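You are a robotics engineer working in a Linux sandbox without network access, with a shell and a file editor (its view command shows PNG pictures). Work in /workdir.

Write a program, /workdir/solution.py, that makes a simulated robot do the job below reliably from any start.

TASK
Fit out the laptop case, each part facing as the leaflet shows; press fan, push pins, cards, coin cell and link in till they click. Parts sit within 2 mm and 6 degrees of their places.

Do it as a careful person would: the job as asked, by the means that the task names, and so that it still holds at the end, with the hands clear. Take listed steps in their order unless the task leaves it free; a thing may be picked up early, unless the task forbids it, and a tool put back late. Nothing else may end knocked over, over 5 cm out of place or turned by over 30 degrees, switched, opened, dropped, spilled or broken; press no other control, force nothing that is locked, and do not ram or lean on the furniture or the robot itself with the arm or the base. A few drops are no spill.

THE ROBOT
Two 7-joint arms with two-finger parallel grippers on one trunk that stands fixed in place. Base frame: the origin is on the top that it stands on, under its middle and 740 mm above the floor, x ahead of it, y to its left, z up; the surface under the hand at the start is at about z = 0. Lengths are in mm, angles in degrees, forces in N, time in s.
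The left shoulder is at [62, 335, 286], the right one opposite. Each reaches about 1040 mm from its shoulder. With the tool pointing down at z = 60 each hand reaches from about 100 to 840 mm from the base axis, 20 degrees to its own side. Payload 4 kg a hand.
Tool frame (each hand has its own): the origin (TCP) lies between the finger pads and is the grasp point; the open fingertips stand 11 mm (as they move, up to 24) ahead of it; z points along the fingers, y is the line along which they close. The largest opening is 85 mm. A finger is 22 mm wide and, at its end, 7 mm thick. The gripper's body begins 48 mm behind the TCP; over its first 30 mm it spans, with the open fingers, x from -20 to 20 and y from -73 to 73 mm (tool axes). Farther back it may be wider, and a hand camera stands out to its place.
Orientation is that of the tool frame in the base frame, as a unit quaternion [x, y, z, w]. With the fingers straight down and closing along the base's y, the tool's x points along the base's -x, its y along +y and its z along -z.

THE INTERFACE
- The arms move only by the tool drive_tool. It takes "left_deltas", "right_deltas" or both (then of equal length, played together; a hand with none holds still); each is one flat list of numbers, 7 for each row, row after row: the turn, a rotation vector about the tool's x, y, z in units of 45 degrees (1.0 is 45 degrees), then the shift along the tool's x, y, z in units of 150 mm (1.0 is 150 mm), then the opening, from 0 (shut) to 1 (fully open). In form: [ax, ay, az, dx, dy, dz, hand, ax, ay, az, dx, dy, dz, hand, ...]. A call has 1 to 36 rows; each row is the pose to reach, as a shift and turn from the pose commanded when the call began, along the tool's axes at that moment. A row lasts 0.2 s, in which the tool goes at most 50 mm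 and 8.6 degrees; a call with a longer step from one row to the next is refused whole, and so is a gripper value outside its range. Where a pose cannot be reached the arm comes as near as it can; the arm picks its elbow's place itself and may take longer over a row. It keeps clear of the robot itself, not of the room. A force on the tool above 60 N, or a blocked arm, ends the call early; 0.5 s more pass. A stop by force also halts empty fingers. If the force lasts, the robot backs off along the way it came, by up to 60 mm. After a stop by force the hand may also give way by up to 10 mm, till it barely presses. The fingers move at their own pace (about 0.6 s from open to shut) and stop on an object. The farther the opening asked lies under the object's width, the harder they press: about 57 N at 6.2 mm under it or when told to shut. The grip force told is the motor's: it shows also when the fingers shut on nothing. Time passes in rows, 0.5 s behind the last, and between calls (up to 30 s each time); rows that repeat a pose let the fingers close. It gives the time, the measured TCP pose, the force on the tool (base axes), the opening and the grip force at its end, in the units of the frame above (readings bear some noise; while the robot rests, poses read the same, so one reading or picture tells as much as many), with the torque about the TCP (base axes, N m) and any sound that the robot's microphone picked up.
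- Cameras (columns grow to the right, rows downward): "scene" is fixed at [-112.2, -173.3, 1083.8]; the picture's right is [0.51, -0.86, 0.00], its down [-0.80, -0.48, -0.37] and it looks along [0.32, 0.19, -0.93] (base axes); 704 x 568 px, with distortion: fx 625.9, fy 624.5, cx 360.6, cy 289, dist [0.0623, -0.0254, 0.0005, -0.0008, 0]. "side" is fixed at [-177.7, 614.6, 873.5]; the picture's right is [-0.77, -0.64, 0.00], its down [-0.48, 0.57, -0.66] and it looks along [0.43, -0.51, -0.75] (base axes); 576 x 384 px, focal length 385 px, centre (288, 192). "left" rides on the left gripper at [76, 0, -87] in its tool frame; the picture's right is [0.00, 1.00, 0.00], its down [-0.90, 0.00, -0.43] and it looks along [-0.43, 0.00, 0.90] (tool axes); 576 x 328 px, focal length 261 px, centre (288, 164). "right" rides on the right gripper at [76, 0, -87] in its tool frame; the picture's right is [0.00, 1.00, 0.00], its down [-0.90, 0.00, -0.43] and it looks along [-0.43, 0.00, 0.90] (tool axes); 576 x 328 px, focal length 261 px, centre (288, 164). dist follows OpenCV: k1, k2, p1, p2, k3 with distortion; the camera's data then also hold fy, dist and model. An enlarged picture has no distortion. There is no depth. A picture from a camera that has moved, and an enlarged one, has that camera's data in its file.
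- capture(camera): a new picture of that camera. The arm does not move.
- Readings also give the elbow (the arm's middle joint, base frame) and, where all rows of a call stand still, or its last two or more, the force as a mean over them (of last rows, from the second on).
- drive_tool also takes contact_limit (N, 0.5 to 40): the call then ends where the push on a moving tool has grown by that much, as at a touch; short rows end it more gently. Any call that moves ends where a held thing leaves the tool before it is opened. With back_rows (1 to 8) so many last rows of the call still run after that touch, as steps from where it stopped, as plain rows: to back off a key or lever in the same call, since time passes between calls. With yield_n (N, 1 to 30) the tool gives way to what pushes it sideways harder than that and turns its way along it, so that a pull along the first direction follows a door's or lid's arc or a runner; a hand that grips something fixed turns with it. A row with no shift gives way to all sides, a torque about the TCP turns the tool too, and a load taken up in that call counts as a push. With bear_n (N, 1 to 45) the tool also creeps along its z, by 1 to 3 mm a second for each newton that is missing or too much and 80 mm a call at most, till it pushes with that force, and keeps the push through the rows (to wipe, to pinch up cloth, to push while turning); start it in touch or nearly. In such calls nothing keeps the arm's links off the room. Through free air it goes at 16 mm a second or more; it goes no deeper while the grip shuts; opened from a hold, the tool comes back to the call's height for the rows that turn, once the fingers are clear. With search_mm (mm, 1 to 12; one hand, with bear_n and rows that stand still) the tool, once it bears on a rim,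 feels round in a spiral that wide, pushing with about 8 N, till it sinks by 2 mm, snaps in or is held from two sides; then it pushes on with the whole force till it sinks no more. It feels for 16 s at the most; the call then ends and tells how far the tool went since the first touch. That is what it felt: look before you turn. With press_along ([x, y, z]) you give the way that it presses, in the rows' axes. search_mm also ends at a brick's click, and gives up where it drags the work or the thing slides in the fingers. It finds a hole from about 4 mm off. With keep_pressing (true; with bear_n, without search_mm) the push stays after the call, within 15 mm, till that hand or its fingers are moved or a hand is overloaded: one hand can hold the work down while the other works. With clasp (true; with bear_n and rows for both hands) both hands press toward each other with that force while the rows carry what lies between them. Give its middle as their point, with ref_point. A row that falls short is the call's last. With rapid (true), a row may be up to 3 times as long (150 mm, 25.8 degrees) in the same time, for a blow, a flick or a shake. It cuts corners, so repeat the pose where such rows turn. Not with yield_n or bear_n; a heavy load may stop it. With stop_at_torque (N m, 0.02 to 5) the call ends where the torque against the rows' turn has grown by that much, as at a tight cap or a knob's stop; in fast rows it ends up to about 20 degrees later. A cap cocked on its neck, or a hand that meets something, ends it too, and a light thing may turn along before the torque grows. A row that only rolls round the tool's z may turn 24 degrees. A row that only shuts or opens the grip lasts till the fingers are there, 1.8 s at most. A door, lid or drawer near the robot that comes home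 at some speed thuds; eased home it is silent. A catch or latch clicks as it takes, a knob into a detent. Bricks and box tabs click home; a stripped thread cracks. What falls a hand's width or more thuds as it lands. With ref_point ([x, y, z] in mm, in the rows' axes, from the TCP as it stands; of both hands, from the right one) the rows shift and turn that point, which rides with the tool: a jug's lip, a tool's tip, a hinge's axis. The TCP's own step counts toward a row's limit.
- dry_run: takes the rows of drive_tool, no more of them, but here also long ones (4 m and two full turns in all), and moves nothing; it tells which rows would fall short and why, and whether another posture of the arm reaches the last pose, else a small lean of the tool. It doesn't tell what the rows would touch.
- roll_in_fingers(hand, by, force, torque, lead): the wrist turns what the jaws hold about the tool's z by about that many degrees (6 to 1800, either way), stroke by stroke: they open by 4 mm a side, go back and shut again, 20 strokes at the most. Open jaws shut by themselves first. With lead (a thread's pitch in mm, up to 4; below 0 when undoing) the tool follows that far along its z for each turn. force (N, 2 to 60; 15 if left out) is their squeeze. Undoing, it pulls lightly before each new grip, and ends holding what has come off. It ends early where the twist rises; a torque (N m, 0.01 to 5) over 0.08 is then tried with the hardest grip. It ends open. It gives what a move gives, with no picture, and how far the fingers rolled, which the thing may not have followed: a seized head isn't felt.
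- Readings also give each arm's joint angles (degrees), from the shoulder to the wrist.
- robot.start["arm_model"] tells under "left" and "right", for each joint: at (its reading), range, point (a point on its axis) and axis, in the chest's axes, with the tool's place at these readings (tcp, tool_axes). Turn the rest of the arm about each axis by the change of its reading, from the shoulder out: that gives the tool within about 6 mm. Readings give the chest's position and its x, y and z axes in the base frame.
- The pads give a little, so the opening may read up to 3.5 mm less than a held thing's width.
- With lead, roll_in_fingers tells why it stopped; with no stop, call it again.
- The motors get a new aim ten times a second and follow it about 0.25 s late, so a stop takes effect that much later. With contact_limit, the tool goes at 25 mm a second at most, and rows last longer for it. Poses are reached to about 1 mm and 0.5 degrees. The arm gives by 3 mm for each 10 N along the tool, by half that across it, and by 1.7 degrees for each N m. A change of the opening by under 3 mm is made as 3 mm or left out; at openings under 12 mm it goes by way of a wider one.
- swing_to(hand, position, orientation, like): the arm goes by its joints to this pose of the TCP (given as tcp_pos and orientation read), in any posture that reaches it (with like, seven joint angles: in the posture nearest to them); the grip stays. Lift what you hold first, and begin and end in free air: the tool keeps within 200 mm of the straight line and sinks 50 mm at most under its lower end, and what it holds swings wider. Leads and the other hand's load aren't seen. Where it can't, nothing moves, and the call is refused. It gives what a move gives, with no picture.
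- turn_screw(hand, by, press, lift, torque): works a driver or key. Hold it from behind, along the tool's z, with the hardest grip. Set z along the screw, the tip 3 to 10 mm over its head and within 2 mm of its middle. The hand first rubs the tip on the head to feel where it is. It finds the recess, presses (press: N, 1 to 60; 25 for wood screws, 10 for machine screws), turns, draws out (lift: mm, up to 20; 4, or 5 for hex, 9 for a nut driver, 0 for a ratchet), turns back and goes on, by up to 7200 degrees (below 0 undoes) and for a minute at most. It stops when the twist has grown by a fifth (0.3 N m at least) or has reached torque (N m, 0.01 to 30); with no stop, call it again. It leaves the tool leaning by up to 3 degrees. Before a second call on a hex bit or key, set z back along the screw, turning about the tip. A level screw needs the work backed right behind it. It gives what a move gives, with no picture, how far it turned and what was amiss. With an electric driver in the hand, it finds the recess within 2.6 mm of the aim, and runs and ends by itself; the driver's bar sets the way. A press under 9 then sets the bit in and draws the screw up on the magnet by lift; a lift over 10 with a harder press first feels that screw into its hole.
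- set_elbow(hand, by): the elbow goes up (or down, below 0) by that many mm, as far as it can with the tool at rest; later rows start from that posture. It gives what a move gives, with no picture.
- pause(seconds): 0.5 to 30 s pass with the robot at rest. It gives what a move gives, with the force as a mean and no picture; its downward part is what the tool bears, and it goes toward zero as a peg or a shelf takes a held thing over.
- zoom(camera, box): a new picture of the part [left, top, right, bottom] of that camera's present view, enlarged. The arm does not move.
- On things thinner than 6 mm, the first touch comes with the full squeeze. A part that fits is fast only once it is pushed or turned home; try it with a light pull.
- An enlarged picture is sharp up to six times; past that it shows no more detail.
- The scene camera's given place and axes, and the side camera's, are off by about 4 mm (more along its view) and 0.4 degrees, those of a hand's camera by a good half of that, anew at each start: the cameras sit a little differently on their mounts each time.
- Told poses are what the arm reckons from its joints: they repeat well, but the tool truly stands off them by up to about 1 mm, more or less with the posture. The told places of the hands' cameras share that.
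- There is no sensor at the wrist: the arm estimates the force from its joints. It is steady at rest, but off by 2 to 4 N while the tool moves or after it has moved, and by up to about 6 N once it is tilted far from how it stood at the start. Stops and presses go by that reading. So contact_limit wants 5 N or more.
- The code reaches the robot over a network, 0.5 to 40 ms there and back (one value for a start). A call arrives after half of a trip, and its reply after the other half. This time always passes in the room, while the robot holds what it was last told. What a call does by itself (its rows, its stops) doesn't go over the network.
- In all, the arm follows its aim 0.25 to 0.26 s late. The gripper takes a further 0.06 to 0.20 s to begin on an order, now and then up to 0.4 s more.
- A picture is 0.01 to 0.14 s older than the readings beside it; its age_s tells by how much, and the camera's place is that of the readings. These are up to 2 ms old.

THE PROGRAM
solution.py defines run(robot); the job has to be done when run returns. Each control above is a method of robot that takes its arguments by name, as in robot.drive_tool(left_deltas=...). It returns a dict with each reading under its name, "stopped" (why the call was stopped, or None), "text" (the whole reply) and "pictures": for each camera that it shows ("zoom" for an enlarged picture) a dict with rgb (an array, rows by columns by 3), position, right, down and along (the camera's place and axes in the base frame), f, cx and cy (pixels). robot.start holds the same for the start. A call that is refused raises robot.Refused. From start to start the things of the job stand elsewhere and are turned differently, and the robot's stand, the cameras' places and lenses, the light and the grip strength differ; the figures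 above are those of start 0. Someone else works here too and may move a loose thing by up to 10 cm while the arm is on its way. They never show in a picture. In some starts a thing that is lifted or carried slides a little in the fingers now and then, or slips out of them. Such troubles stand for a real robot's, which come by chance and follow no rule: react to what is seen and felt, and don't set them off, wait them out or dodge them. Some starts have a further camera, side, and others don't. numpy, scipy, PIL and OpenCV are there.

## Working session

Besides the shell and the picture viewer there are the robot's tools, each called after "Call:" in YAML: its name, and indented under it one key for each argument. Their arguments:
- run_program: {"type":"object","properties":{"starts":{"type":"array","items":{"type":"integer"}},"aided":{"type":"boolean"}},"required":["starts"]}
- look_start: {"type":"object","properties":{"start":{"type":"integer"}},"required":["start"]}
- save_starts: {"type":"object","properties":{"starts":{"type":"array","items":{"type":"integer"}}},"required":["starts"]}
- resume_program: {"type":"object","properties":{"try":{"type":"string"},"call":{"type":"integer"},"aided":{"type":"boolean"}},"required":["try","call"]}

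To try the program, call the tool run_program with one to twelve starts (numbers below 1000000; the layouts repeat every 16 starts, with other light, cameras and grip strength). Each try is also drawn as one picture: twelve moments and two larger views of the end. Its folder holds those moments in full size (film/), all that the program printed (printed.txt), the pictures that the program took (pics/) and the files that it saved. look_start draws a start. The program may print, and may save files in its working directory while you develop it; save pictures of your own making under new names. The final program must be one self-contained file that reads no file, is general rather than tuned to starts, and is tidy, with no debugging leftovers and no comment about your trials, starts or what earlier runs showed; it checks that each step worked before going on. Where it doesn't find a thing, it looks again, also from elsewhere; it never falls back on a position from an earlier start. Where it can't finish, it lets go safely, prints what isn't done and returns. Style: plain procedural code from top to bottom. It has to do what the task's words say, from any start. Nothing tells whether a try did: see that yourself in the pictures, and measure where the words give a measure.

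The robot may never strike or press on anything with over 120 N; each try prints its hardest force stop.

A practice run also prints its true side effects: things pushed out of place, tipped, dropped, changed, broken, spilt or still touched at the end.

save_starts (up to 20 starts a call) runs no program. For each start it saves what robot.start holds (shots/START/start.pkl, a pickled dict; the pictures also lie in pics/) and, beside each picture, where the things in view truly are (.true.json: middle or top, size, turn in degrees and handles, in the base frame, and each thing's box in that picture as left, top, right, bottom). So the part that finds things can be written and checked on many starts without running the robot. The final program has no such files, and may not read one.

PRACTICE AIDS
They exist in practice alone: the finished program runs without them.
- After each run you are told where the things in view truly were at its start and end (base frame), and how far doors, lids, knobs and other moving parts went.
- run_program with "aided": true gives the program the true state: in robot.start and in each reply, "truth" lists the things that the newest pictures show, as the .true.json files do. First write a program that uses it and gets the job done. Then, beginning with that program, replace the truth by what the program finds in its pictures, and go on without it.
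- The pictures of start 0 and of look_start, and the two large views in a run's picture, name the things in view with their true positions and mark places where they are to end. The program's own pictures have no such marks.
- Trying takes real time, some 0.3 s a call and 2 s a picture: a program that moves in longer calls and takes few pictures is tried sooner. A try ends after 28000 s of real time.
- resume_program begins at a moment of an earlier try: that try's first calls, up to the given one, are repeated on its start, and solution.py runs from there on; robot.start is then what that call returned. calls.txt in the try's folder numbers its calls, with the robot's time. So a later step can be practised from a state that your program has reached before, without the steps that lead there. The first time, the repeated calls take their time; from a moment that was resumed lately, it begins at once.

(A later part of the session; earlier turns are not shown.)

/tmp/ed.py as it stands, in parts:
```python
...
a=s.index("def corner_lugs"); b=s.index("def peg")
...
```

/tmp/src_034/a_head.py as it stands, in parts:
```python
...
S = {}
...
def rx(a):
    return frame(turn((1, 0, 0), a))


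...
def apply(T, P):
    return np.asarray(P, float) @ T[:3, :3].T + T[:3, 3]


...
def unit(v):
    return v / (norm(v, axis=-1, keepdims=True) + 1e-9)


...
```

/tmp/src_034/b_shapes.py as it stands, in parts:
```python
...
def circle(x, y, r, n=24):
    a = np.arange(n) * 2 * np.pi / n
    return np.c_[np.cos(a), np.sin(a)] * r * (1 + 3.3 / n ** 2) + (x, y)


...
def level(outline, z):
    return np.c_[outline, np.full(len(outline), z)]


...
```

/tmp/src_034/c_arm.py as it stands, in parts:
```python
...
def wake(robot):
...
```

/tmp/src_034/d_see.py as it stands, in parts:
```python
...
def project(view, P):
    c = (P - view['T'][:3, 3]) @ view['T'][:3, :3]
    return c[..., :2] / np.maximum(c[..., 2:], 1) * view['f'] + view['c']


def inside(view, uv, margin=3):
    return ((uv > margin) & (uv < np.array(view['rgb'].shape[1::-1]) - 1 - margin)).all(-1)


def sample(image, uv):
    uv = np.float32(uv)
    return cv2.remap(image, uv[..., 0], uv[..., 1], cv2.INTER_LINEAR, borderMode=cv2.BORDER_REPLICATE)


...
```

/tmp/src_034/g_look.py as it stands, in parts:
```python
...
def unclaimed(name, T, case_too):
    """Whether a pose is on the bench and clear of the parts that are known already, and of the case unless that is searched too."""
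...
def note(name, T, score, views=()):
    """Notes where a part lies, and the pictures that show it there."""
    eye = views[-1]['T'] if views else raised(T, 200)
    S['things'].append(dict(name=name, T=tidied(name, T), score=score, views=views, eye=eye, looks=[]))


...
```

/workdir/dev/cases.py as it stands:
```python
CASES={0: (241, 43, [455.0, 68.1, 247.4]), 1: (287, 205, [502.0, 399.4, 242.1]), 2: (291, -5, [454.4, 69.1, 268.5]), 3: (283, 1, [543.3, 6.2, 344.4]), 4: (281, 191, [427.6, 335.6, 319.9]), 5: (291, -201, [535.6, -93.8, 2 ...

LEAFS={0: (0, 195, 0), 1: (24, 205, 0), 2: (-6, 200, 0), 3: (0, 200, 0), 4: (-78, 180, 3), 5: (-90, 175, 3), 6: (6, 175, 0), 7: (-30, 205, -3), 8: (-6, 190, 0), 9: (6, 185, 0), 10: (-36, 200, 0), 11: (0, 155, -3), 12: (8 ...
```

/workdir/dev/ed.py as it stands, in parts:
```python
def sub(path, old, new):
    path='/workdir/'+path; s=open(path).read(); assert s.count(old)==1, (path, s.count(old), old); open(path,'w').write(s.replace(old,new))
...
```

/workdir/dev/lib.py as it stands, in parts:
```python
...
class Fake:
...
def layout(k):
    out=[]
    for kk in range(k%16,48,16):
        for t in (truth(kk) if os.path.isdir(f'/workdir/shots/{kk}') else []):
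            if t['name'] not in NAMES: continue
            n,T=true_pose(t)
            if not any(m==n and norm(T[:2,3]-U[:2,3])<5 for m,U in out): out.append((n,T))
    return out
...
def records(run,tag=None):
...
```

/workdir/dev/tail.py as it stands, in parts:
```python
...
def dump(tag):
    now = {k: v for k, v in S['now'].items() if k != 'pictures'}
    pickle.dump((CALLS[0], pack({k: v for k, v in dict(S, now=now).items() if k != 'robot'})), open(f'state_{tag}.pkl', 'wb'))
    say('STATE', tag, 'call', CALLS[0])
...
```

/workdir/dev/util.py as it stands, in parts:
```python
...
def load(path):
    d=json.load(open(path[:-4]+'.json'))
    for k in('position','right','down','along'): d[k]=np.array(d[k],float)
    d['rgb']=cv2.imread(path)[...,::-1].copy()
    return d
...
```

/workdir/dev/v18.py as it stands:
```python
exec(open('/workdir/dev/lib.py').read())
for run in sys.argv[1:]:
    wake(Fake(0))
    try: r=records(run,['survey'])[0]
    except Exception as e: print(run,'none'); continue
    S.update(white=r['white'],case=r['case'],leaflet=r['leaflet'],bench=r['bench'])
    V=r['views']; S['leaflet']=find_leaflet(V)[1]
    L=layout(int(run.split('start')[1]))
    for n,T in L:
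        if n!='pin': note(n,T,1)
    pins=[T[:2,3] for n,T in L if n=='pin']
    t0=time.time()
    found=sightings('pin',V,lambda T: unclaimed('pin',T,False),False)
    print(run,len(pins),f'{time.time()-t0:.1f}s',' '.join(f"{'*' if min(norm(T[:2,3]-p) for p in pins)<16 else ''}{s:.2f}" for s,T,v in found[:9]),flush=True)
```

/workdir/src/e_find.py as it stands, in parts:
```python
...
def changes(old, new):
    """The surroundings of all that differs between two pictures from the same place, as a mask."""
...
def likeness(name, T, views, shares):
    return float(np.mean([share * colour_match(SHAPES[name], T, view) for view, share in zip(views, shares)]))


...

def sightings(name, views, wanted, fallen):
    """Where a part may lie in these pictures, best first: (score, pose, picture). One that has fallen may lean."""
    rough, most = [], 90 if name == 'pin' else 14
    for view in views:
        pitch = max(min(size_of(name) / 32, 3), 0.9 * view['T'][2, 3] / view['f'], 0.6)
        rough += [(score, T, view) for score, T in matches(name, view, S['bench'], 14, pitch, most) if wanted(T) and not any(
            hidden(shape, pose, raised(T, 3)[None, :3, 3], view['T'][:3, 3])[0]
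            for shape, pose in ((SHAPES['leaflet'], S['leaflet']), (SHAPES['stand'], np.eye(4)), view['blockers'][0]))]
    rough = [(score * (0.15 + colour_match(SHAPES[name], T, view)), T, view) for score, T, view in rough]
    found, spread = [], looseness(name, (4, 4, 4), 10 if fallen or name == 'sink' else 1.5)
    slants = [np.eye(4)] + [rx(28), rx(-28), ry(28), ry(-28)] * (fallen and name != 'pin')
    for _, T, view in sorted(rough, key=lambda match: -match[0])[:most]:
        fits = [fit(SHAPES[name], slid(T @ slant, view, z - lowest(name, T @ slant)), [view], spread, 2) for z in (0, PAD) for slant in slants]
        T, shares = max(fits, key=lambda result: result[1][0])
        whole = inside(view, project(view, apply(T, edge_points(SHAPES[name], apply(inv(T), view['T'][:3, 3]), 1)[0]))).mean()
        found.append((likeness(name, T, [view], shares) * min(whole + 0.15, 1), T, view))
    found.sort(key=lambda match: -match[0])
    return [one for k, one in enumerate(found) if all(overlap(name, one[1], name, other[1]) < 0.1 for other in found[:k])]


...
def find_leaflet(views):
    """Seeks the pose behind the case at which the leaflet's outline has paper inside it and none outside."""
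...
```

View /tmp/a.png

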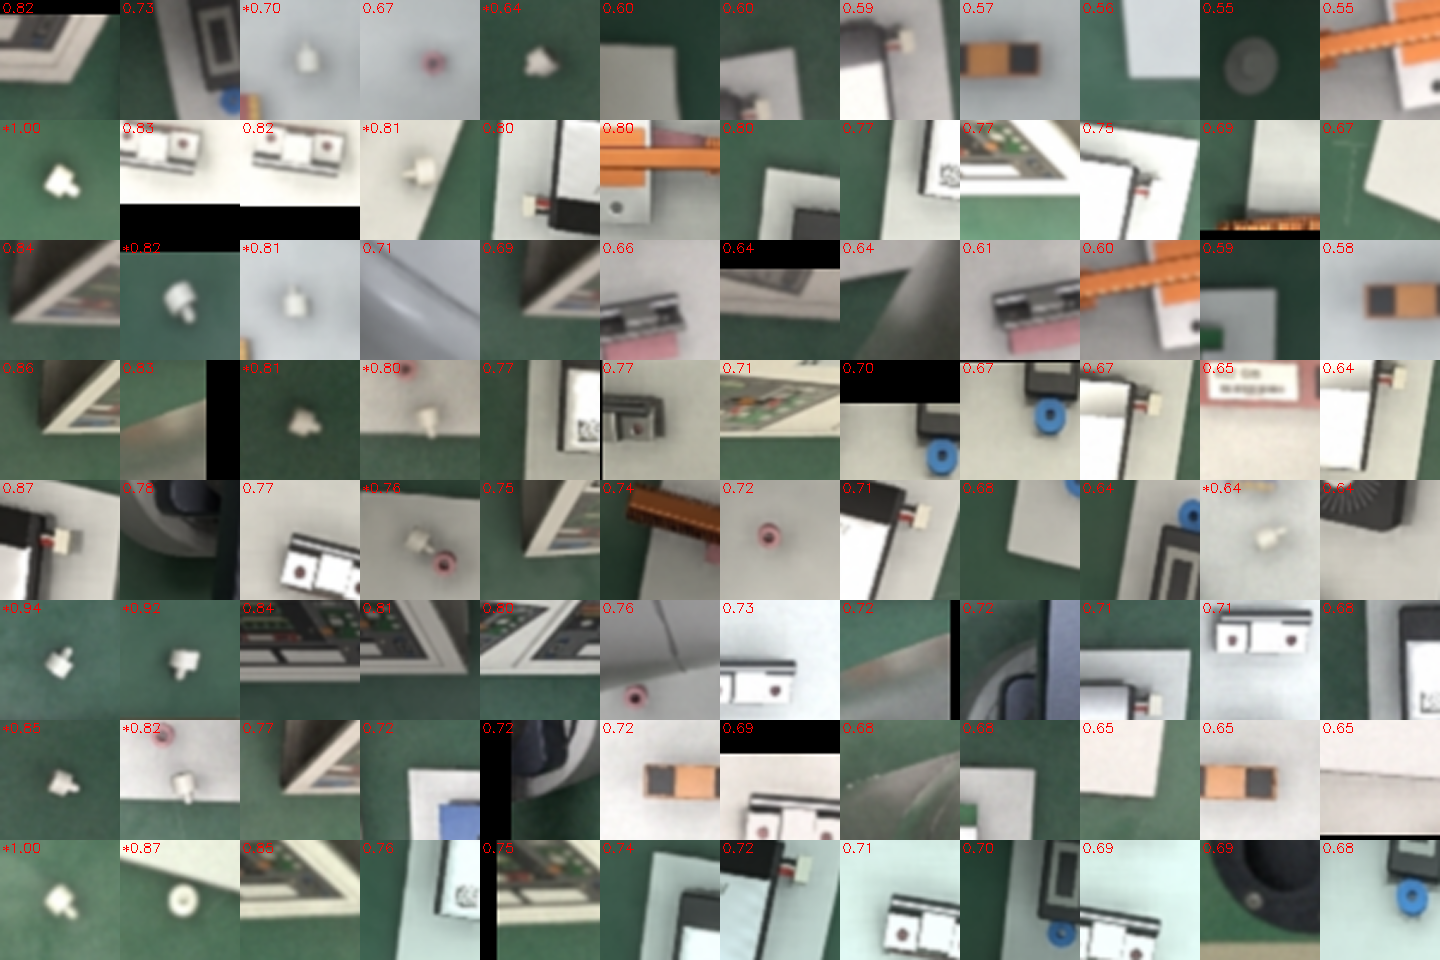

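```bash
cd /workdir; cat > dev/v20.py <<'EOF'
exec(open('/workdir/dev/lib.py').read())
out=[]
for run in sys.argv[1:]:
    wake(Fake(0))
    try: r=records(run,['survey'])[0]
    except Exception as e: continue
    S.update(white=r['white'],case=r['case'],leaflet=r['leaflet'],bench=r['bench'])
    V=r['views']; S['leaflet']=find_leaflet(V)[1]
    L=layout(int(run.split('start')[1]))
    for n,T in L:
        if n!='pin': note(n,T,1)
    pins=[T[:2,3] for n,T in L if n=='pin']
    found=sightings('pin',V,lambda T: unclaimed('pin',T,False),False)
    for s,T,v in found[:30]:
        c=apply(T,(4,0,0)); a=np.radians(np.arange(0,360,15)); r_=np.arange(0,20,.5)
        P=c+np.stack([np.cos(a)[:,None]*r_,np.sin(a)[:,None]*r_,0*a[:,None]*r_],-1)
        out.append((run,min(norm(T[:2,3]-p) for p in pins)<14,s,sample(v['rgb'],project(v,P)).mean(2)))
pickle.dump(out,open('/tmp/pinf.pkl','wb'))
EOF
python3 dev/v20.py $(cd runs; ls -d 034_* 030_* 028_* 027_* 021_* 020_* 019_* 2>/dev/null)
cat > /tmp/f.py <<'EOF'
import pickle,numpy as np
D=pickle.load(open('/tmp/pinf.pkl','rb'))
def feat(b):
    head=b[:,:6].mean()
    dip=np.clip((1-b[:,9:18].min(1)/head)/0.08,0,1).mean()
    far=b[:,22:32]; calm=(np.ptp(far,axis=1)<0.15*far.mean(1)+3).mean()
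    return dip,calm
for t in (True,False):
    F=np.array([(s,*feat(b)) for r,ok,s,b in D if ok==t])
    print(t,len(F)); print(np.percentile(F,[0,5,25,50,75,95,99,100],axis=0).round(2).T)
for name,f in dict(s=lambda s,d,c:s,dip=lambda s,d,c:s*d,dip2=lambda s,d,c:s*d*d,both=lambda s,d,c:s*d*(.5+.5*c),both2=lambda s,d,c:s*d*c).items():
    res=[]
    for run in sorted({r for r,*_ in D}):
        sc=sorted([(f(s,*feat(b)),ok) for r,ok,s,b in D if r==run],reverse=True)
        tr=[x for x,ok in sc if ok]; fa=[x for x,ok in sc if not ok]
        res.append((tr[1] if len(tr)>1 else 0,fa[0]))
    res=np.array(res); print(name,(res[:,0]>res[:,1]).sum(),len(res),np.sort(res[:,0])[:6].round(2),np.sort(res[:,1])[-6:].round(2))
EOF
python3 /tmp/f.py
```

```text
True 58
[[0.59 0.67 0.81 0.92 0.99 1.   1.   1.  ]
 [0.33 0.97 1.   1.   1.   1.   1.   1.  ]
 [0.75 0.83 0.93 1.   1.   1.   1.   1.  ]]
False 782
[[0.39 0.47 0.54 0.59 0.65 0.77 0.83 0.87]
 [0.   0.11 0.46 0.63 0.79 0.92 1.   1.  ]
 [0.21 0.54 0.71 0.83 0.92 0.96 1.   1.  ]]
s 20 28 [0.64 0.64 0.75 0.75 0.79 0.8 ] [0.84 0.84 0.85 0.86 0.86 0.87]
dip 24 28 [0.59 0.63 0.64 0.73 0.75 0.75] [0.74 0.76 0.77 0.77 0.83 0.87]
dip2 25 28 [0.43 0.62 0.63 0.7  0.72 0.75] [0.69 0.69 0.72 0.75 0.83 0.86]
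both 25 28 [0.57 0.61 0.64 0.71 0.73 0.74] [0.63 0.64 0.69 0.72 0.77 0.8 ]
both2 26 28 [0.54 0.58 0.64 0.64 0.65 0.7 ] [0.58 0.59 0.62 0.69 0.76 0.77]
```

```bash
cd /workdir; python3 - <<'EOF'
exec(open('/workdir/dev/ed.py').read())
sub('src/e_find.py', "def sightings(name, views, wanted, fallen):", '''def ringed(T, view):
    """For what share of the ways out from a pin's head the picture gets darker, as it does all round a true pin."""
    spokes = level(circle(0, 0, 1), 0)[:, None] * np.arange(0, 9, 0.5)[:, None]
    bright = sample(view['rgb'], project(view, apply(T, (4, 0, 0)) + spokes)).mean(2) + 1
    return np.clip((1 - bright[:, 9:].min(1) / bright[:, :6].mean()) / 0.08, 0, 1).mean()


def sightings(name, views, wanted, fallen):''')
sub('src/e_find.py', "        found.append((likeness(name, T, [view], shares) * min(whole + 0.15, 1), T, view))",
"        found.append((likeness(name, T, [view], shares) * min(whole + 0.15, 1) * (ringed(T, view) ** 2 if name == 'pin' else 1), T, view))")
EOF
python3 dev/v18.py $(cd runs; ls -d 034_* 030_* 028_* 027_* 2>/dev/null); cat dev/r1.py | head -80
```

```text
027_start11 2 5.8s *0.70 *0.62 0.53 0.50 0.46 0.36 0.33 0.32 0.30
027_start12 2 6.0s *0.94 *0.88 0.56 0.54 0.45 0.42 0.42 0.36 0.36
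027_start14 2 6.2s *1.00 *0.88 0.56 0.54 0.54 0.51 0.50 0.47 0.46
027_start15 2 6.1s *1.00 *0.93 0.60 0.58 0.54 0.41 0.35 0.35 0.33
027_start8 2 6.1s *1.00 *0.78 0.63 0.57 0.57 0.47 0.44 0.43 0.40
027_start9 2 5.9s *1.00 *1.00 0.57 0.47 0.46 0.43 0.41 0.37 0.36
028_start11 2 5.8s *0.82 *0.81 0.58 0.44 0.44 0.38 0.36 0.34 0.31
030_start28 2 6.5s *1.00 *0.88 0.75 0.59 0.57 0.54 0.48 0.48 0.47
030_start33 2 6.0s *0.94 *0.94 0.70 0.55 0.51 0.50 0.46 0.40 0.40
030_start35 2 6.0s *0.98 *0.83 0.51 0.47 0.41 0.41 0.36 0.35 0.32
030_start38 2 6.1s 0.83 *0.81 *0.80 0.66 0.53 0.52 0.51 0.50 0.47
030_start39 2 5.7s *1.00 *0.94 0.54 0.54 0.51 0.50 0.42 0.40 0.38
030_start45 2 6.2s *1.00 *0.94 0.55 0.55 0.50 0.50 0.46 0.44 0.43
034_start26 2 6.1s *1.00 *0.87 0.73 0.69 0.65 0.54 0.54 0.48 0.44
034_start32 2 5.9s *1.00 *0.94 0.48 0.43 0.40 0.38 0.36 0.35 0.30
034_start34 2 6.0s *1.00 *0.79 0.47 0.43 0.37 0.35 0.33 0.30 0.27
034_start36 2 5.7s 0.86 *0.76 *0.63 0.57 0.56 0.55 0.51 0.51 0.50
034_start37 2 6.5s *0.86 *0.86 0.57 0.54 0.51 0.45 0.38 0.38 0.37
034_start44 2 5.9s *0.94 *0.92 0.70 0.66 0.62 0.60 0.59 0.52 0.48
034_start51 2 6.3s *0.91 *0.80 0.61 0.51 0.45 0.38 0.37 0.34 0.33
034_start54 2 6.3s *0.84 *0.81 0.60 0.53 0.52 0.50 0.45 0.43 0.41
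_do_step, _set_in, _run, _set_up = do_step, set_in, run, set_up
DROPPED = set()
DROPAT = {}
def set_in(k, seat):
    if DROPAT.get(k):
        x, y, yaw = DROPAT[k].pop(0); load = S['load']; hand = load['hand']
        T = S['case'] @ shift(x, y, 33 - SHAPES[load['name']]['points'][:, 2].min()) @ rz(yaw) @ load['grip']
        travel(hand, T, load_of(load['name'], load['grip'])); set_fingers(hand, load['width'] + 10)
        say('DROP at', x, y, yaw); raise Failed('practice drop')
    if k in DROPS and k not in DROPPED:
        DROPPED.add(k); load = S['load']; hand = load['hand']; rng = np.random.default_rng(k + SEED)
        B = S['case'] @ seat @ load['grip']
        for _ in range(30):
            f = rng.uniform(0.0, 0.9); T = B.copy(); T[:2, 3] += f * (tool(hand) - B)[:2, 3]; T[2, 3] = max(65, B[2, 3] + 25)
            if workable(hand, T, load['width'], load_of(load['name'], load['grip'])): break
        travel(hand, T, load_of(load['name'], load['grip'])); set_fingers(hand, load['width'] + 10)
        say('DROP at', (inv(S['case']) @ T @ inv(load['grip']))[:3, 3].round()); raise Failed('practice drop')
    return _set_in(k, seat)
def do_step(k, seated=False):
    if k not in ONLY: return True
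    if RESUME and k in S['placed'] and not seated: return True
    say('======', k, STEPS[k][0]); dump(f'{k}b' if seated else k); r = _do_step(k, seated)
    if not r: say('GAVE UP', k); tried(lambda: put_away(k), 2)
    return True
def tried(action, times):
    for _ in range(min(times, TRIES)):
        try: action(); return True
        except Failed as e: say('failed:', e)
    return False
def set_up():
    if not RESUME: _set_up(); say('case', pose6(S['case']), 'leaflet', gap(S['case'], S['leaflet']))
_wake = wake
def wake(robot):
    restore(robot, '/workdir/runs/' + RESUME + '.pkl') if RESUME else _wake(robot)
_sf=set_fingers
def set_fingers(hand,width):
    o=opening(hand); _sf(hand,width); S['lastgrip']=(round(width,1),opening(hand),S['now'][hand+'_gripper_force'],force(hand).round(1).tolist()) if width<o else S.get('lastgrip')
_pick=pick
def pick(thing,plan):
    try: _pick(thing,plan)
    except Failed as e: say('pick failed grip',plan['width'],S.get('lastgrip')); raise
wrap('to_hole', lambda r,*a: say('hole', r[:2]))
wrap('possible', lambda r,*a: r or say('failed impossible'))
wrap('astray', lambda r: say('astray', r))
def run(robot):
    try: _run(robot)
    except Exception: say(traceback.format_exc()); print(traceback.format_exc()[-500:])
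    finish()
```

```bash
cd /workdir; cat dev/tail.py | head -120; grep -l 'changes' runs/*/log.txt | while read f; do echo $f $(grep -c 'seek pin' $f); done
```

```text
import pickle, traceback, time
np.set_printoptions(precision=2, suppress=True, linewidth=200)
LOG = []
def say(*a):
    print(f"[{S['now'].get('clock',0):.0f}]", *[np.round(x, 2) if isinstance(x, (float, np.floating, np.ndarray)) else x for x in a], file=open('log.txt', 'a'))
def pose6(T): return np.r_[T[:3, 3], rotvec(T[:3, :3])]
def wrap(name, after):
    f = globals()[name]
    def g(*a, **k):
        try: r = f(*a, **k)
        except Failed as e:
            name in ('pick','choose') or say(name, 'FAILED', e); raise
        after(r, *a, **k); return r
    globals()[name] = g
NP = [0]
def overlay(tag, view, items):
    im = np.clip(view['rgb'], 0, 255).astype(np.uint8).copy()
    for shape, T in items:
        p, a = seen_points(shape, T, view, 2500)
        if len(p) == 0: continue
        P = apply(T, p); n, off, w = find_edges(view, P, a @ T[:3, :3].T, 1.5)
        for (u, v), f, ww in zip(project(view, P), off, w):
            im[int(round(v)), int(round(u))] = (0, 255, 0) if abs(f) < 1.2 and ww > .25 else (255, 0, 255)
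    NP[0] += 1; cv2.putText(im, f'{NP[0]} {tag}', (4, 16), 0, .5, (255, 255, 0), 1)
    cv2.imwrite(f'o{NP[0]:03d}_{tag}.png', im[..., ::-1])
def slim(v): return dict({k: x for k, x in v.items() if k not in ('rgb', 'blockers')}, rgb=np.float16(v['rgb']),
                         blockers=[(next((n for n in SHAPES if SHAPES[n] is s), 'fingers'), T) for s, T in v['blockers']], opening=opening(v['hand']))
def keep(tag, views, **k): LOG.append(dict(tag=tag, views=[slim(v) for v in views], n=NP[0], white=dict(S['white']), **k))
def _locate(r, name, T, seen, views):
    for v in views: overlay('loc_' + name, v, [(SHAPES[name], r[1])])
    say('locate', NP[0], name, r[0], r[1][:3,3].round(1), 'yaw', round(heading(r[1][:,0])), 'lean', round(lean(r[1]),1), 'moved', round(norm((T-r[1])[:2,3])), true_of(name, r[1][:3,3]))
    keep('locate', views, name=name, T=T, r=r, seen=seen['T'])
wrap('locate', _locate)
def _inhand(r, name, G, view):
    T = view['tool'] @ inv(r); view=dict(view,blockers=view['blockers'][:1])
    overlay('hand_' + name, view, [(SHAPES[name], T)]); say('inhand', NP[0], name, gap(view['tool'] @ inv(G), T), fit(SHAPES[name], T, [view], [1e-3] * 6, .3)[1])
    keep('inhand', [view], name=name, G=G, r=r)
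wrap('in_hand', _inhand)
def _case(r, views):
    say('case', gap(S['case'], r), fit(SHAPES['case'], r, views, [1e-3] * 6, .3)[1]); overlay('case', views[-1], [(SHAPES['case'], r), views[-1]['blockers'][-1]])
    keep('case', views, r=r, case=S['case'])
wrap('case_in', _case)
wrap('lower', lambda r, hand, T: say('lower short', r, 'lat', (tool(hand) - T)[:2, 3], 'F', S['now'][hand + '_contact_force'], bool(S['now']['stopped'])))
wrap('choose', lambda r, k: say('PLAN', r[1]['hand'], 'tilt', round(180 - lean(r[0]['T'] @ r[1]['grip'])), 'cost', r[1]['cost'], r[1]['kind'], 'rise', r[1]['rise'], 'spread', r[1]['spread'], ('stage', r[1]['rest'][:2,3].round()) if 'rest' in r[1] else '') if r[1] else say('PLAN seated'))
wrap('pick', lambda r, thing, plan: say('picked', opening(plan['hand']), S['now'][plan['hand'] + '_gripper_force']))
LAST=[None]
wrap('two_views', lambda r,*a: LAST.__setitem__(0,r))
def _check(r,k,*a):
    T=r[0]@(home(k) if r[1] is None else r[1])
    for v in LAST[0]: overlay('chk', v, [(SHAPES[STEPS[k][0]], T)])
    say('CHECK', NP[0], None if r[1] is None else np.array(offsets(k,r[1])), fit(SHAPES[STEPS[k][0]], T, LAST[0], [1e-3] * 6, .3)[1], true_of(STEPS[k][0], T[:3,3])); keep('check',LAST[0],k=k,r=r)
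wrap('check',_check)
wrap('survey', lambda r,*a: keep('survey',r,case=S['case'],leaflet=S['leaflet'],bench=S['bench']))
def _changes(r,old,new):
    im=np.clip(new['rgb'],0,255).astype(np.uint8).copy(); e=cv2.morphologyEx(np.uint8(r),cv2.MORPH_GRADIENT,np.ones((2,2)))>0; im[e]=(255,0,255)
    NP[0]+=1; cv2.imwrite(f'o{NP[0]:03d}_chg.png', im[..., ::-1]); say('changes',NP[0],f'{r.mean():.3f}'); keep('chg',[old,new],case=S['case'],leaflet=S['leaflet'],bench=S['bench'],placed=dict(S['placed']))
wrap('changes',_changes)
wrap('ease_in',lambda r,hand,T: say('EASE short',r,(tool(hand)-T)[:2,3],force(hand)))
PR=[None]
def _drive(r,hand,poses,grip=None,**o):
    if PR[0] is not None and force(hand)[2]>5: PR[0].append(f"{force(hand).round().astype(int)}@{(tool(hand)[:3,3]-PR[1][:3,3]).round(1)}"+('SNAP' if 'snap' in S['now']['text'] else ''))
wrap('drive',_drive)
_press=press
def press(name,hand,T,most):
    PR[:]=[[],T]; _press(name,hand,T,most); say('press',hand,S['clicked'],*(PR[0] if len(PR[0])<5 else PR[0][:1]+PR[0][-3:])); PR[0]=None
_swing=swing
def swing(hand,T,q):
    try: _swing(hand,T,q)
    except Refusal: say('refused',hand,joints(hand),'->',q.round(),tool(hand)[:3,3].round(),T[:3,3].round(),'other',joints(OTHER[hand])); raise

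wrap('glide', lambda r, hand, q: say('GLIDE', hand, r, joints(hand), q))
wrap('calibrate', lambda r, hand: say('fix', hand, pose6(S['fix'][hand])))
wrap('seek', lambda r, name, *a: say('seek', name, *[f"{t['score']:.2f}({t['T'][0,3]:.0f},{t['T'][1,3]:.0f},{t['T'][2,3]:.0f})" for t in S['things'] if t['name'] == name]))
def _act(r, name, **a):
    extra = [l for l in r['text'].split('\n') if not l.startswith(('clock', 'left', 'right', 'chest', 'stops so', 'head pan')) and l.strip()]
    extra = [l for l in extra if not l.startswith('truth')]
    if name != 'zoom' and (extra and not a.get('contact_limit') or 'heard' in r['text']):
        h = a.get('hand', 'left' if 'left_deltas' in a else 'right')
        say(name, a.get('bear_n', ''), tool(h)[:3, 3], r[h + '_contact_force'], ' | '.join(extra)[:300])
wrap('act', _act)
def finish():
    pickle.dump(LOG, open('log.pkl', 'wb'))

TNAMES={'blue touchpad board':'touchpad','long battery pack':'battery','laptop speaker':'speaker','lid hinge':'hinge','copper heat sink':'sink','green port board':'port','cooling fan':'fan','push pin':'pin','green memory module':'memory','red storage card':'storage','coin cell':'coin','radio card':'radio','orange link connector':'link'}
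def true_of(name, p):
    tr = S['now'].get('truth') or []
    tr = tr.get('things', []) if isinstance(tr, dict) else tr
    c = [t for t in tr if TNAMES.get(t['name']) == name and 'centre' in t]
    if not c: return ''
    t = min(c, key=lambda t: norm(np.array(t['centre']) - p))
    return 'TRUE(%d,%d,%d yaw %d tilt %d z%s)' % (*t['centre'], t['yaw'], t['tilt'], [int(v) for v in t['foot_top_z']])
CALLS = [0]
def _count(r, name, **a):
    CALLS[0] += 1
    if r['clock'] > BUDGET: raise RuntimeError('out of time')
wrap('act', _count)
def pack(x):
    if isinstance(x, dict):
        for n in SHAPES:
            if x is SHAPES[n]: return '@' + n
        return {k: (np.uint8(np.clip(v + .5, 0, 255)) if k == 'rgb' else pack(v)) for k, v in x.items()}
    if isinstance(x, (list, tuple)): return type(x)(pack(v) for v in x)
    return x
def unpack(x):
    if isinstance(x, str) and x.startswith('@'): return SHAPES[x[1:]]
    if isinstance(x, dict): return {k: (np.float32(v) if k == 'rgb' else unpack(v)) for k, v in x.items()}
    if isinstance(x, (list, tuple)): return type(x)(unpack(v) for v in x)
    return x
def dump(tag):
    now = {k: v for k, v in S['now'].items() if k != 'pictures'}
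    pickle.dump((CALLS[0], pack({k: v for k, v in dict(S, now=now).items() if k != 'robot'})), open(f'state_{tag}.pkl', 'wb'))
    say('STATE', tag, 'call', CALLS[0])
def restore(robot, path):
    CALLS[0], state = pickle.load(open(path, 'rb'))
    S.clear(); S.update(unpack(state), robot=robot); S['now'] = {**S['now'], **robot.start}
    for t in S['things']: t.setdefault('looks', [])
runs/019_start0/log.txt 1
runs/019_start10/log.txt 12
runs/019_start4/log.txt 1
runs/021_start18/log.txt 1
runs/021_start21/log.txt 1
runs/022_start18/log.txt 1
runs/027_start11/log.txt 1
runs/027_start12/log.txt 2
runs/027_start15/log.txt 1
runs/027_start9/log.txt 1
runs/028_start11/log.txt 0
runs/030_start28/log.txt 1
runs/030_start33/log.txt 2
runs/030_start35/log.txt 19
runs/030_start38/log.txt 19
runs/030_start39/log.txt 3
runs/031_start28/log.txt 0
runs/033_start28/log.txt 0
runs/034_start26/log.txt 1
runs/034_start36/log.txt 9
runs/034_start51/log.txt 2
runs/034_start54/log.txt 1
```

```bash
cd /workdir; cat > dev/v21.py <<'EOF'
exec(open('/workdir/dev/lib.py').read())
tiles=[]
for run in sys.argv[1:]:
    wake(Fake(0))
    R=records(run,['chg'])
    n=0
    for r in R:
        if 'placed' not in r or max(r['placed'],default=0) not in (7,8): continue
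        S.update(white=r['white'],case=r['case'],leaflet=r['leaflet'],bench=r['bench'],placed=r['placed'],things=[])
        old,v=r['views']; v['changed']=changes(old,v)
        found=sightings('pin',[v],lambda T: unclaimed('pin',T,True),True)
        for s,T,v in found[:2]:
            g=ringed(T,v); 
            if s/g**2<.45: continue
            x,y=project(v,apply(T,(2,0,0))).astype(int)
            c=cv2.copyMakeBorder(np.clip(v['rgb'],0,255).astype(np.uint8),25,25,25,25,cv2.BORDER_CONSTANT)[y:y+50,x:x+50]
            c=cv2.resize(c,None,fx=2.4,fy=2.4,interpolation=cv2.INTER_CUBIC)
            cv2.putText(c,f"{s/g**2:.2f}>{s:.2f}",(2,12),0,.45,(255,0,0),1); cv2.putText(c,run[1:3]+'_'+run[9:],(2,115),0,.45,(255,0,0),1)
            tiles.append(c)
        n+=1
        if n>5: break
tiles+=[0*tiles[0]]*(-len(tiles)%12)
cv2.imwrite('/tmp/a.png',np.vstack([np.hstack(tiles[k:k+12]) for k in range(0,len(tiles),12)])[...,::-1])
EOF
python3 dev/v21.py 019_start10 027_start12 030_start33 030_start35 030_start38 030_start39 034_start36 034_start51 2>&1 | tail
```

```text
(no output)
```

View /tmp/a.png

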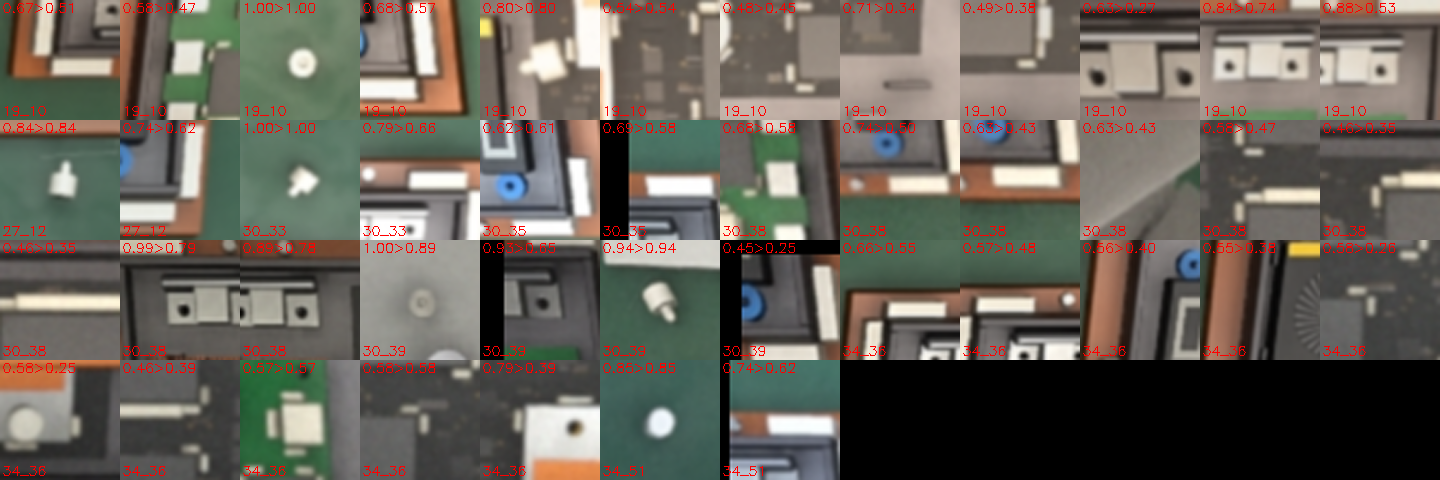

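```bash
cd /workdir; python3 - <<'EOF'
exec(open('/workdir/dev/ed.py').read())
sub('src/e_find.py', "90 if name == 'pin' else 14", "90 if name == 'pin' and not fallen else 14")
EOF
cat > dev/v22.py <<'EOF'
exec(open('/workdir/dev/lib.py').read())
tiles=[]
for run in sys.argv[1:]:
    wake(Fake(0))
    r=records(run,['survey'])[0]; S.update(white=r['white'],case=r['case'],leaflet=r['leaflet'],bench=r['bench'])
    V=r['views']; Lf=find_leaflet(V)[1]@rx(59.3)
    x,y=np.meshgrid(np.linspace(-212,212,400),np.linspace(298,0,281)); P=apply(Lf,np.stack([x,y,0*x],-1))
    im=np.zeros((281,400,3),np.float32); best=np.zeros((281,400))
    for v in V:
        uv=project(v,P); w=inside(v,uv)*(unit(v['T'][:3,3]-P)@Lf[:3,2])
        m=w>best; im[m]=sample(v['rgb'],uv)[m]; best=np.maximum(best,w)
    im=np.clip(im,0,255).astype(np.uint8); cv2.putText(im,run,(2,12),0,.45,(255,0,0),1); tiles.append(im)
tiles+=[0*tiles[0]]*(-len(tiles)%4)
cv2.imwrite('/tmp/a.png',np.vstack([np.hstack(tiles[k:k+4]) for k in range(0,len(tiles),4)])[...,::-1])
EOF
python3 dev/v22.py 034_start32 030_start33 034_start34 034_start51 034_start36 034_start37 034_start54 030_start39 027_start8 027_start9 034_start26 027_start11 034_start44 030_start45 027_start14 027_start15
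```

```text
(no output)
```

View /tmp/a.png

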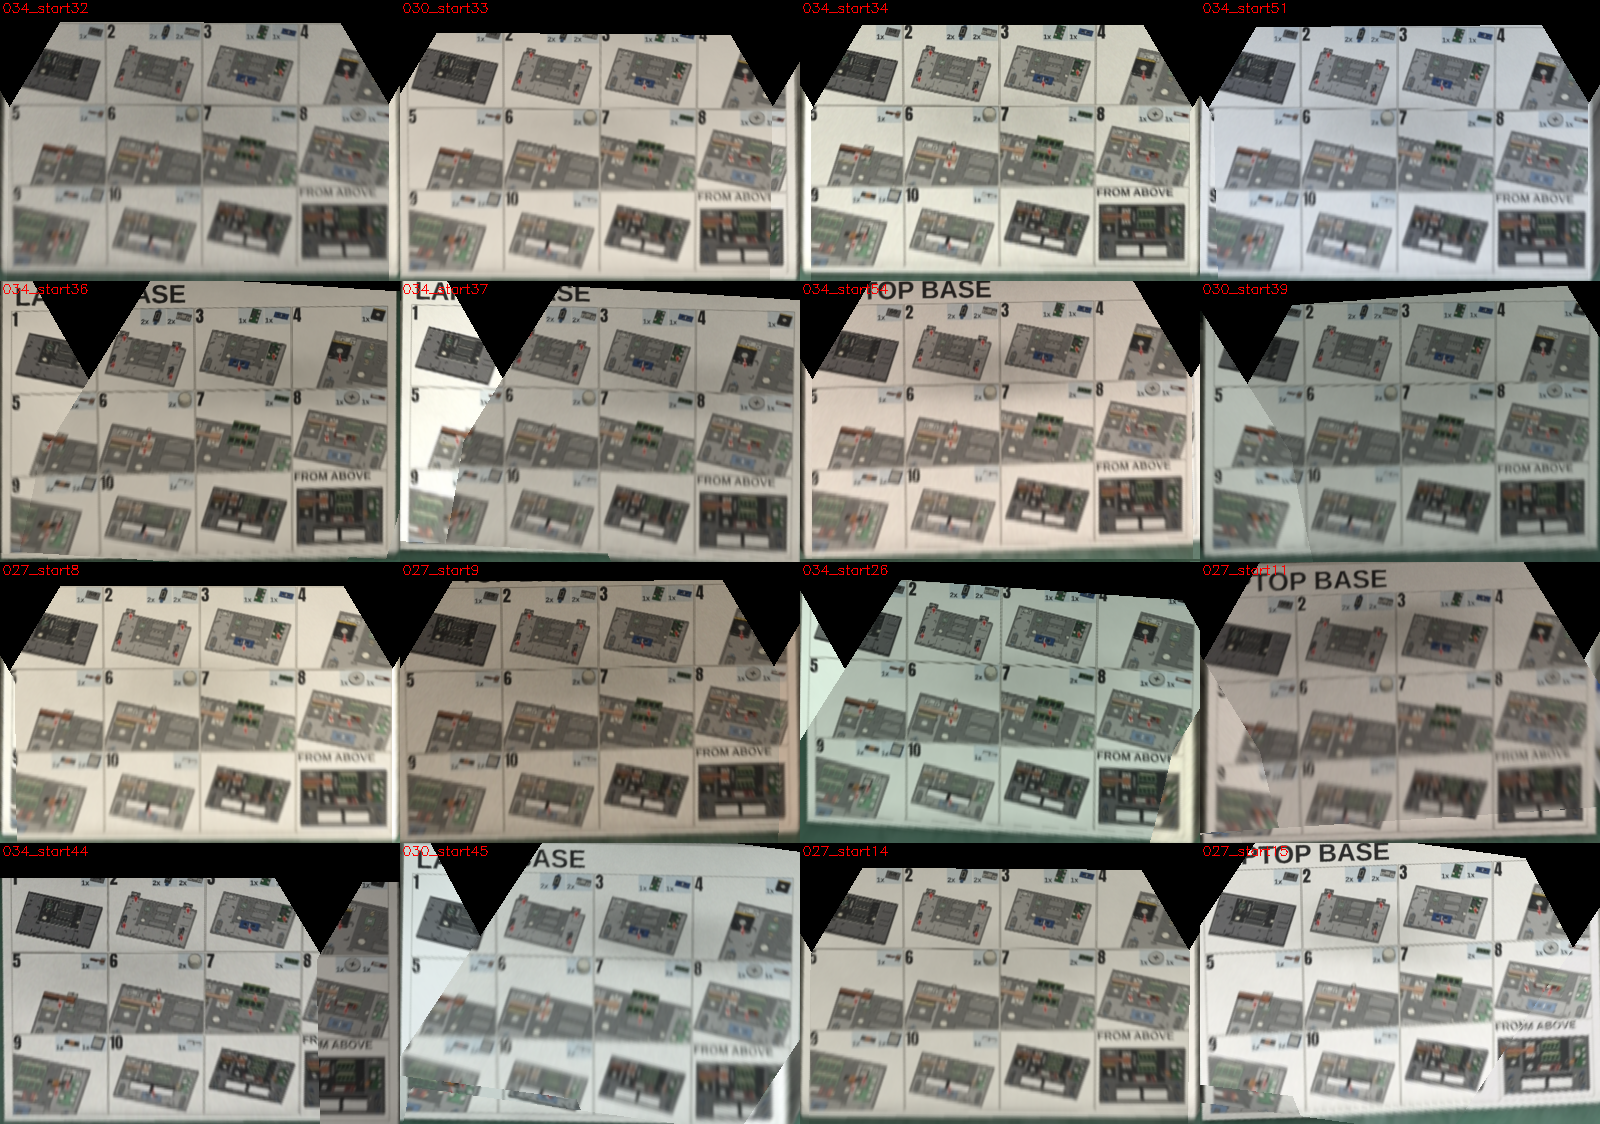

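```bash
cd /workdir; grep -h -o -m1 'leaflet \[.*' runs/03[04]_*/log.txt runs/027_*/log.txt runs/021_*/log.txt | paste - <(ls -d runs/03[04]_* runs/027_* runs/021_* | sort -s -t/ -k2,2 >/dev/null; for f in runs/03[04]_*/log.txt runs/027_*/log.txt runs/021_*/log.txt; do n=${f#*start}; n=${n%%/*}; echo "$f layout $((n%16))"; done) | awk '{print $NF, $0}' | sort -n | cut -c1-140; python3 - <<'EOF'
import json,glob
print(sorted({t['name'] for f in glob.glob('/workdir/shots/12/pics/*.true.json') for t in json.load(open(f))['things']}))
EOF
cat > dev/v23.py <<'EOF'
exec(open('/workdir/dev/lib.py').read())
tiles=[]
for run in sys.argv[1:]:
    wake(Fake(0))
    r=records(run,['survey'])[0]; S.update(white=r['white'],case=r['case'],leaflet=r['leaflet'],bench=r['bench'])
    V=r['views']; Lf=find_leaflet(V)[1]@rx(59.3)
    P=apply(Lf,[(-212,0,0),(212,0,0),(212,298,0),(-212,298,0)])
    mid=apply(Lf,[(x,y,0) for x in (-200,-100,0,100,200) for y in (10,80,150)])
    for v in sorted(V,key=lambda v:-inside(v,project(v,mid)).sum())[:3]:
        im=np.clip(v['rgb'],0,255).astype(np.uint8).copy(); cv2.polylines(im,[np.int32(project(v,P))],True,(255,0,255),1); cv2.putText(im,run,(2,12),0,.45,(255,0,0),1); tiles.append(im)
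cv2.imwrite('/tmp/a.png',np.vstack([np.hstack(tiles[k:k+3]) for k in range(0,len(tiles),3)])[...,::-1])
EOF
python3 dev/v23.py 034_start44 034_start26 027_start11 030_start45
```

```text
0 leaflet [  0. 195.   0.   0.  -0.  -0.]	runs/034_start32/log.txt layout 0
1 leaflet [  0. 195.   0.   0.   0.  -0.]	runs/021_start17/log.txt layout 1
1 leaflet [ 18. 205.   0.  -0.  -0.   0.]	runs/030_start33/log.txt layout 1
2 leaflet [ -0. 195.   0.   0.  -0.  -0.]	runs/034_start34/log.txt layout 2
2 leaflet [-90. 180.   0.   0.  -0.   3.]	runs/021_start18/log.txt layout 2
3 leaflet [  6. 175.   0.   0.   0.  -0.]	runs/021_start19/log.txt layout 3
3 leaflet [ -0. 200.   0.   0.   0.  -0.]	runs/034_start51/log.txt layout 3
3 leaflet [ -6. 200.   0.   0.  -0.   0.]	runs/030_start35/log.txt layout 3
4 leaflet [-78. 175.   0.   0.   0.   3.]	runs/034_start36/log.txt layout 4
5 leaflet [-36. 190.   0.  -0.   0.  -3.]	runs/021_start21/log.txt layout 5
5 leaflet [-90. 180.   0.  -0.   0.   3.]	runs/034_start37/log.txt layout 5
6 	runs/021_start22/log.txt layout 6
6 leaflet [  0. 170.   0.  -0.   0.   0.]	runs/034_start54/log.txt layout 6
6 leaflet [  6. 175.   0.  -0.   0.   0.]	runs/030_start38/log.txt layout 6
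7 	runs/021_start23/log.txt layout 7
7 leaflet [-42. 190.   0.  -0.  -0.  -3.]	runs/030_start39/log.txt layout 7
8 leaflet [  0. 195.   0.  -0.   0.  -0.]	runs/027_start8/log.txt layout 8
9 leaflet [ 12. 190.  -0.   0.   0.  -0.]	runs/027_start9/log.txt layout 9
10 leaflet [-30. 195.  -0.   0.  -0.   3.]	runs/034_start26/log.txt layout 10
11 leaflet [  0. 150.   0.  -0.   0.  -3.]	runs/027_start11/log.txt layout 11
12 leaflet [ 78. 205.   0.   0.   0.   0.]	runs/034_start44/log.txt layout 12
12 leaflet [ 84. 205.   0.   0.   0.   0.]	runs/027_start12/log.txt layout 12
12 leaflet [ 84. 205.   0.   0.  -0.  -0.]	runs/030_start28/log.txt layout 12
13 leaflet [-66. 165.   0.   0.  -0.   6.]	runs/030_start45/log.txt layout 13
14 leaflet [  0. 195.   0.  -0.   0.  -0.]	runs/027_start14/log.txt layout 14
15 leaflet [ 30. 175.   0.  -0.   0.   6.]	runs/027_start15/log.txt layout 15
['blue touchpad board', 'coin cell', 'cooling fan', 'copper heat sink', 'green memory module', 'green port board', 'laptop speaker', 'lid hinge', 'long battery pack', 'push pin', 'radio card', 'red storage card']
```

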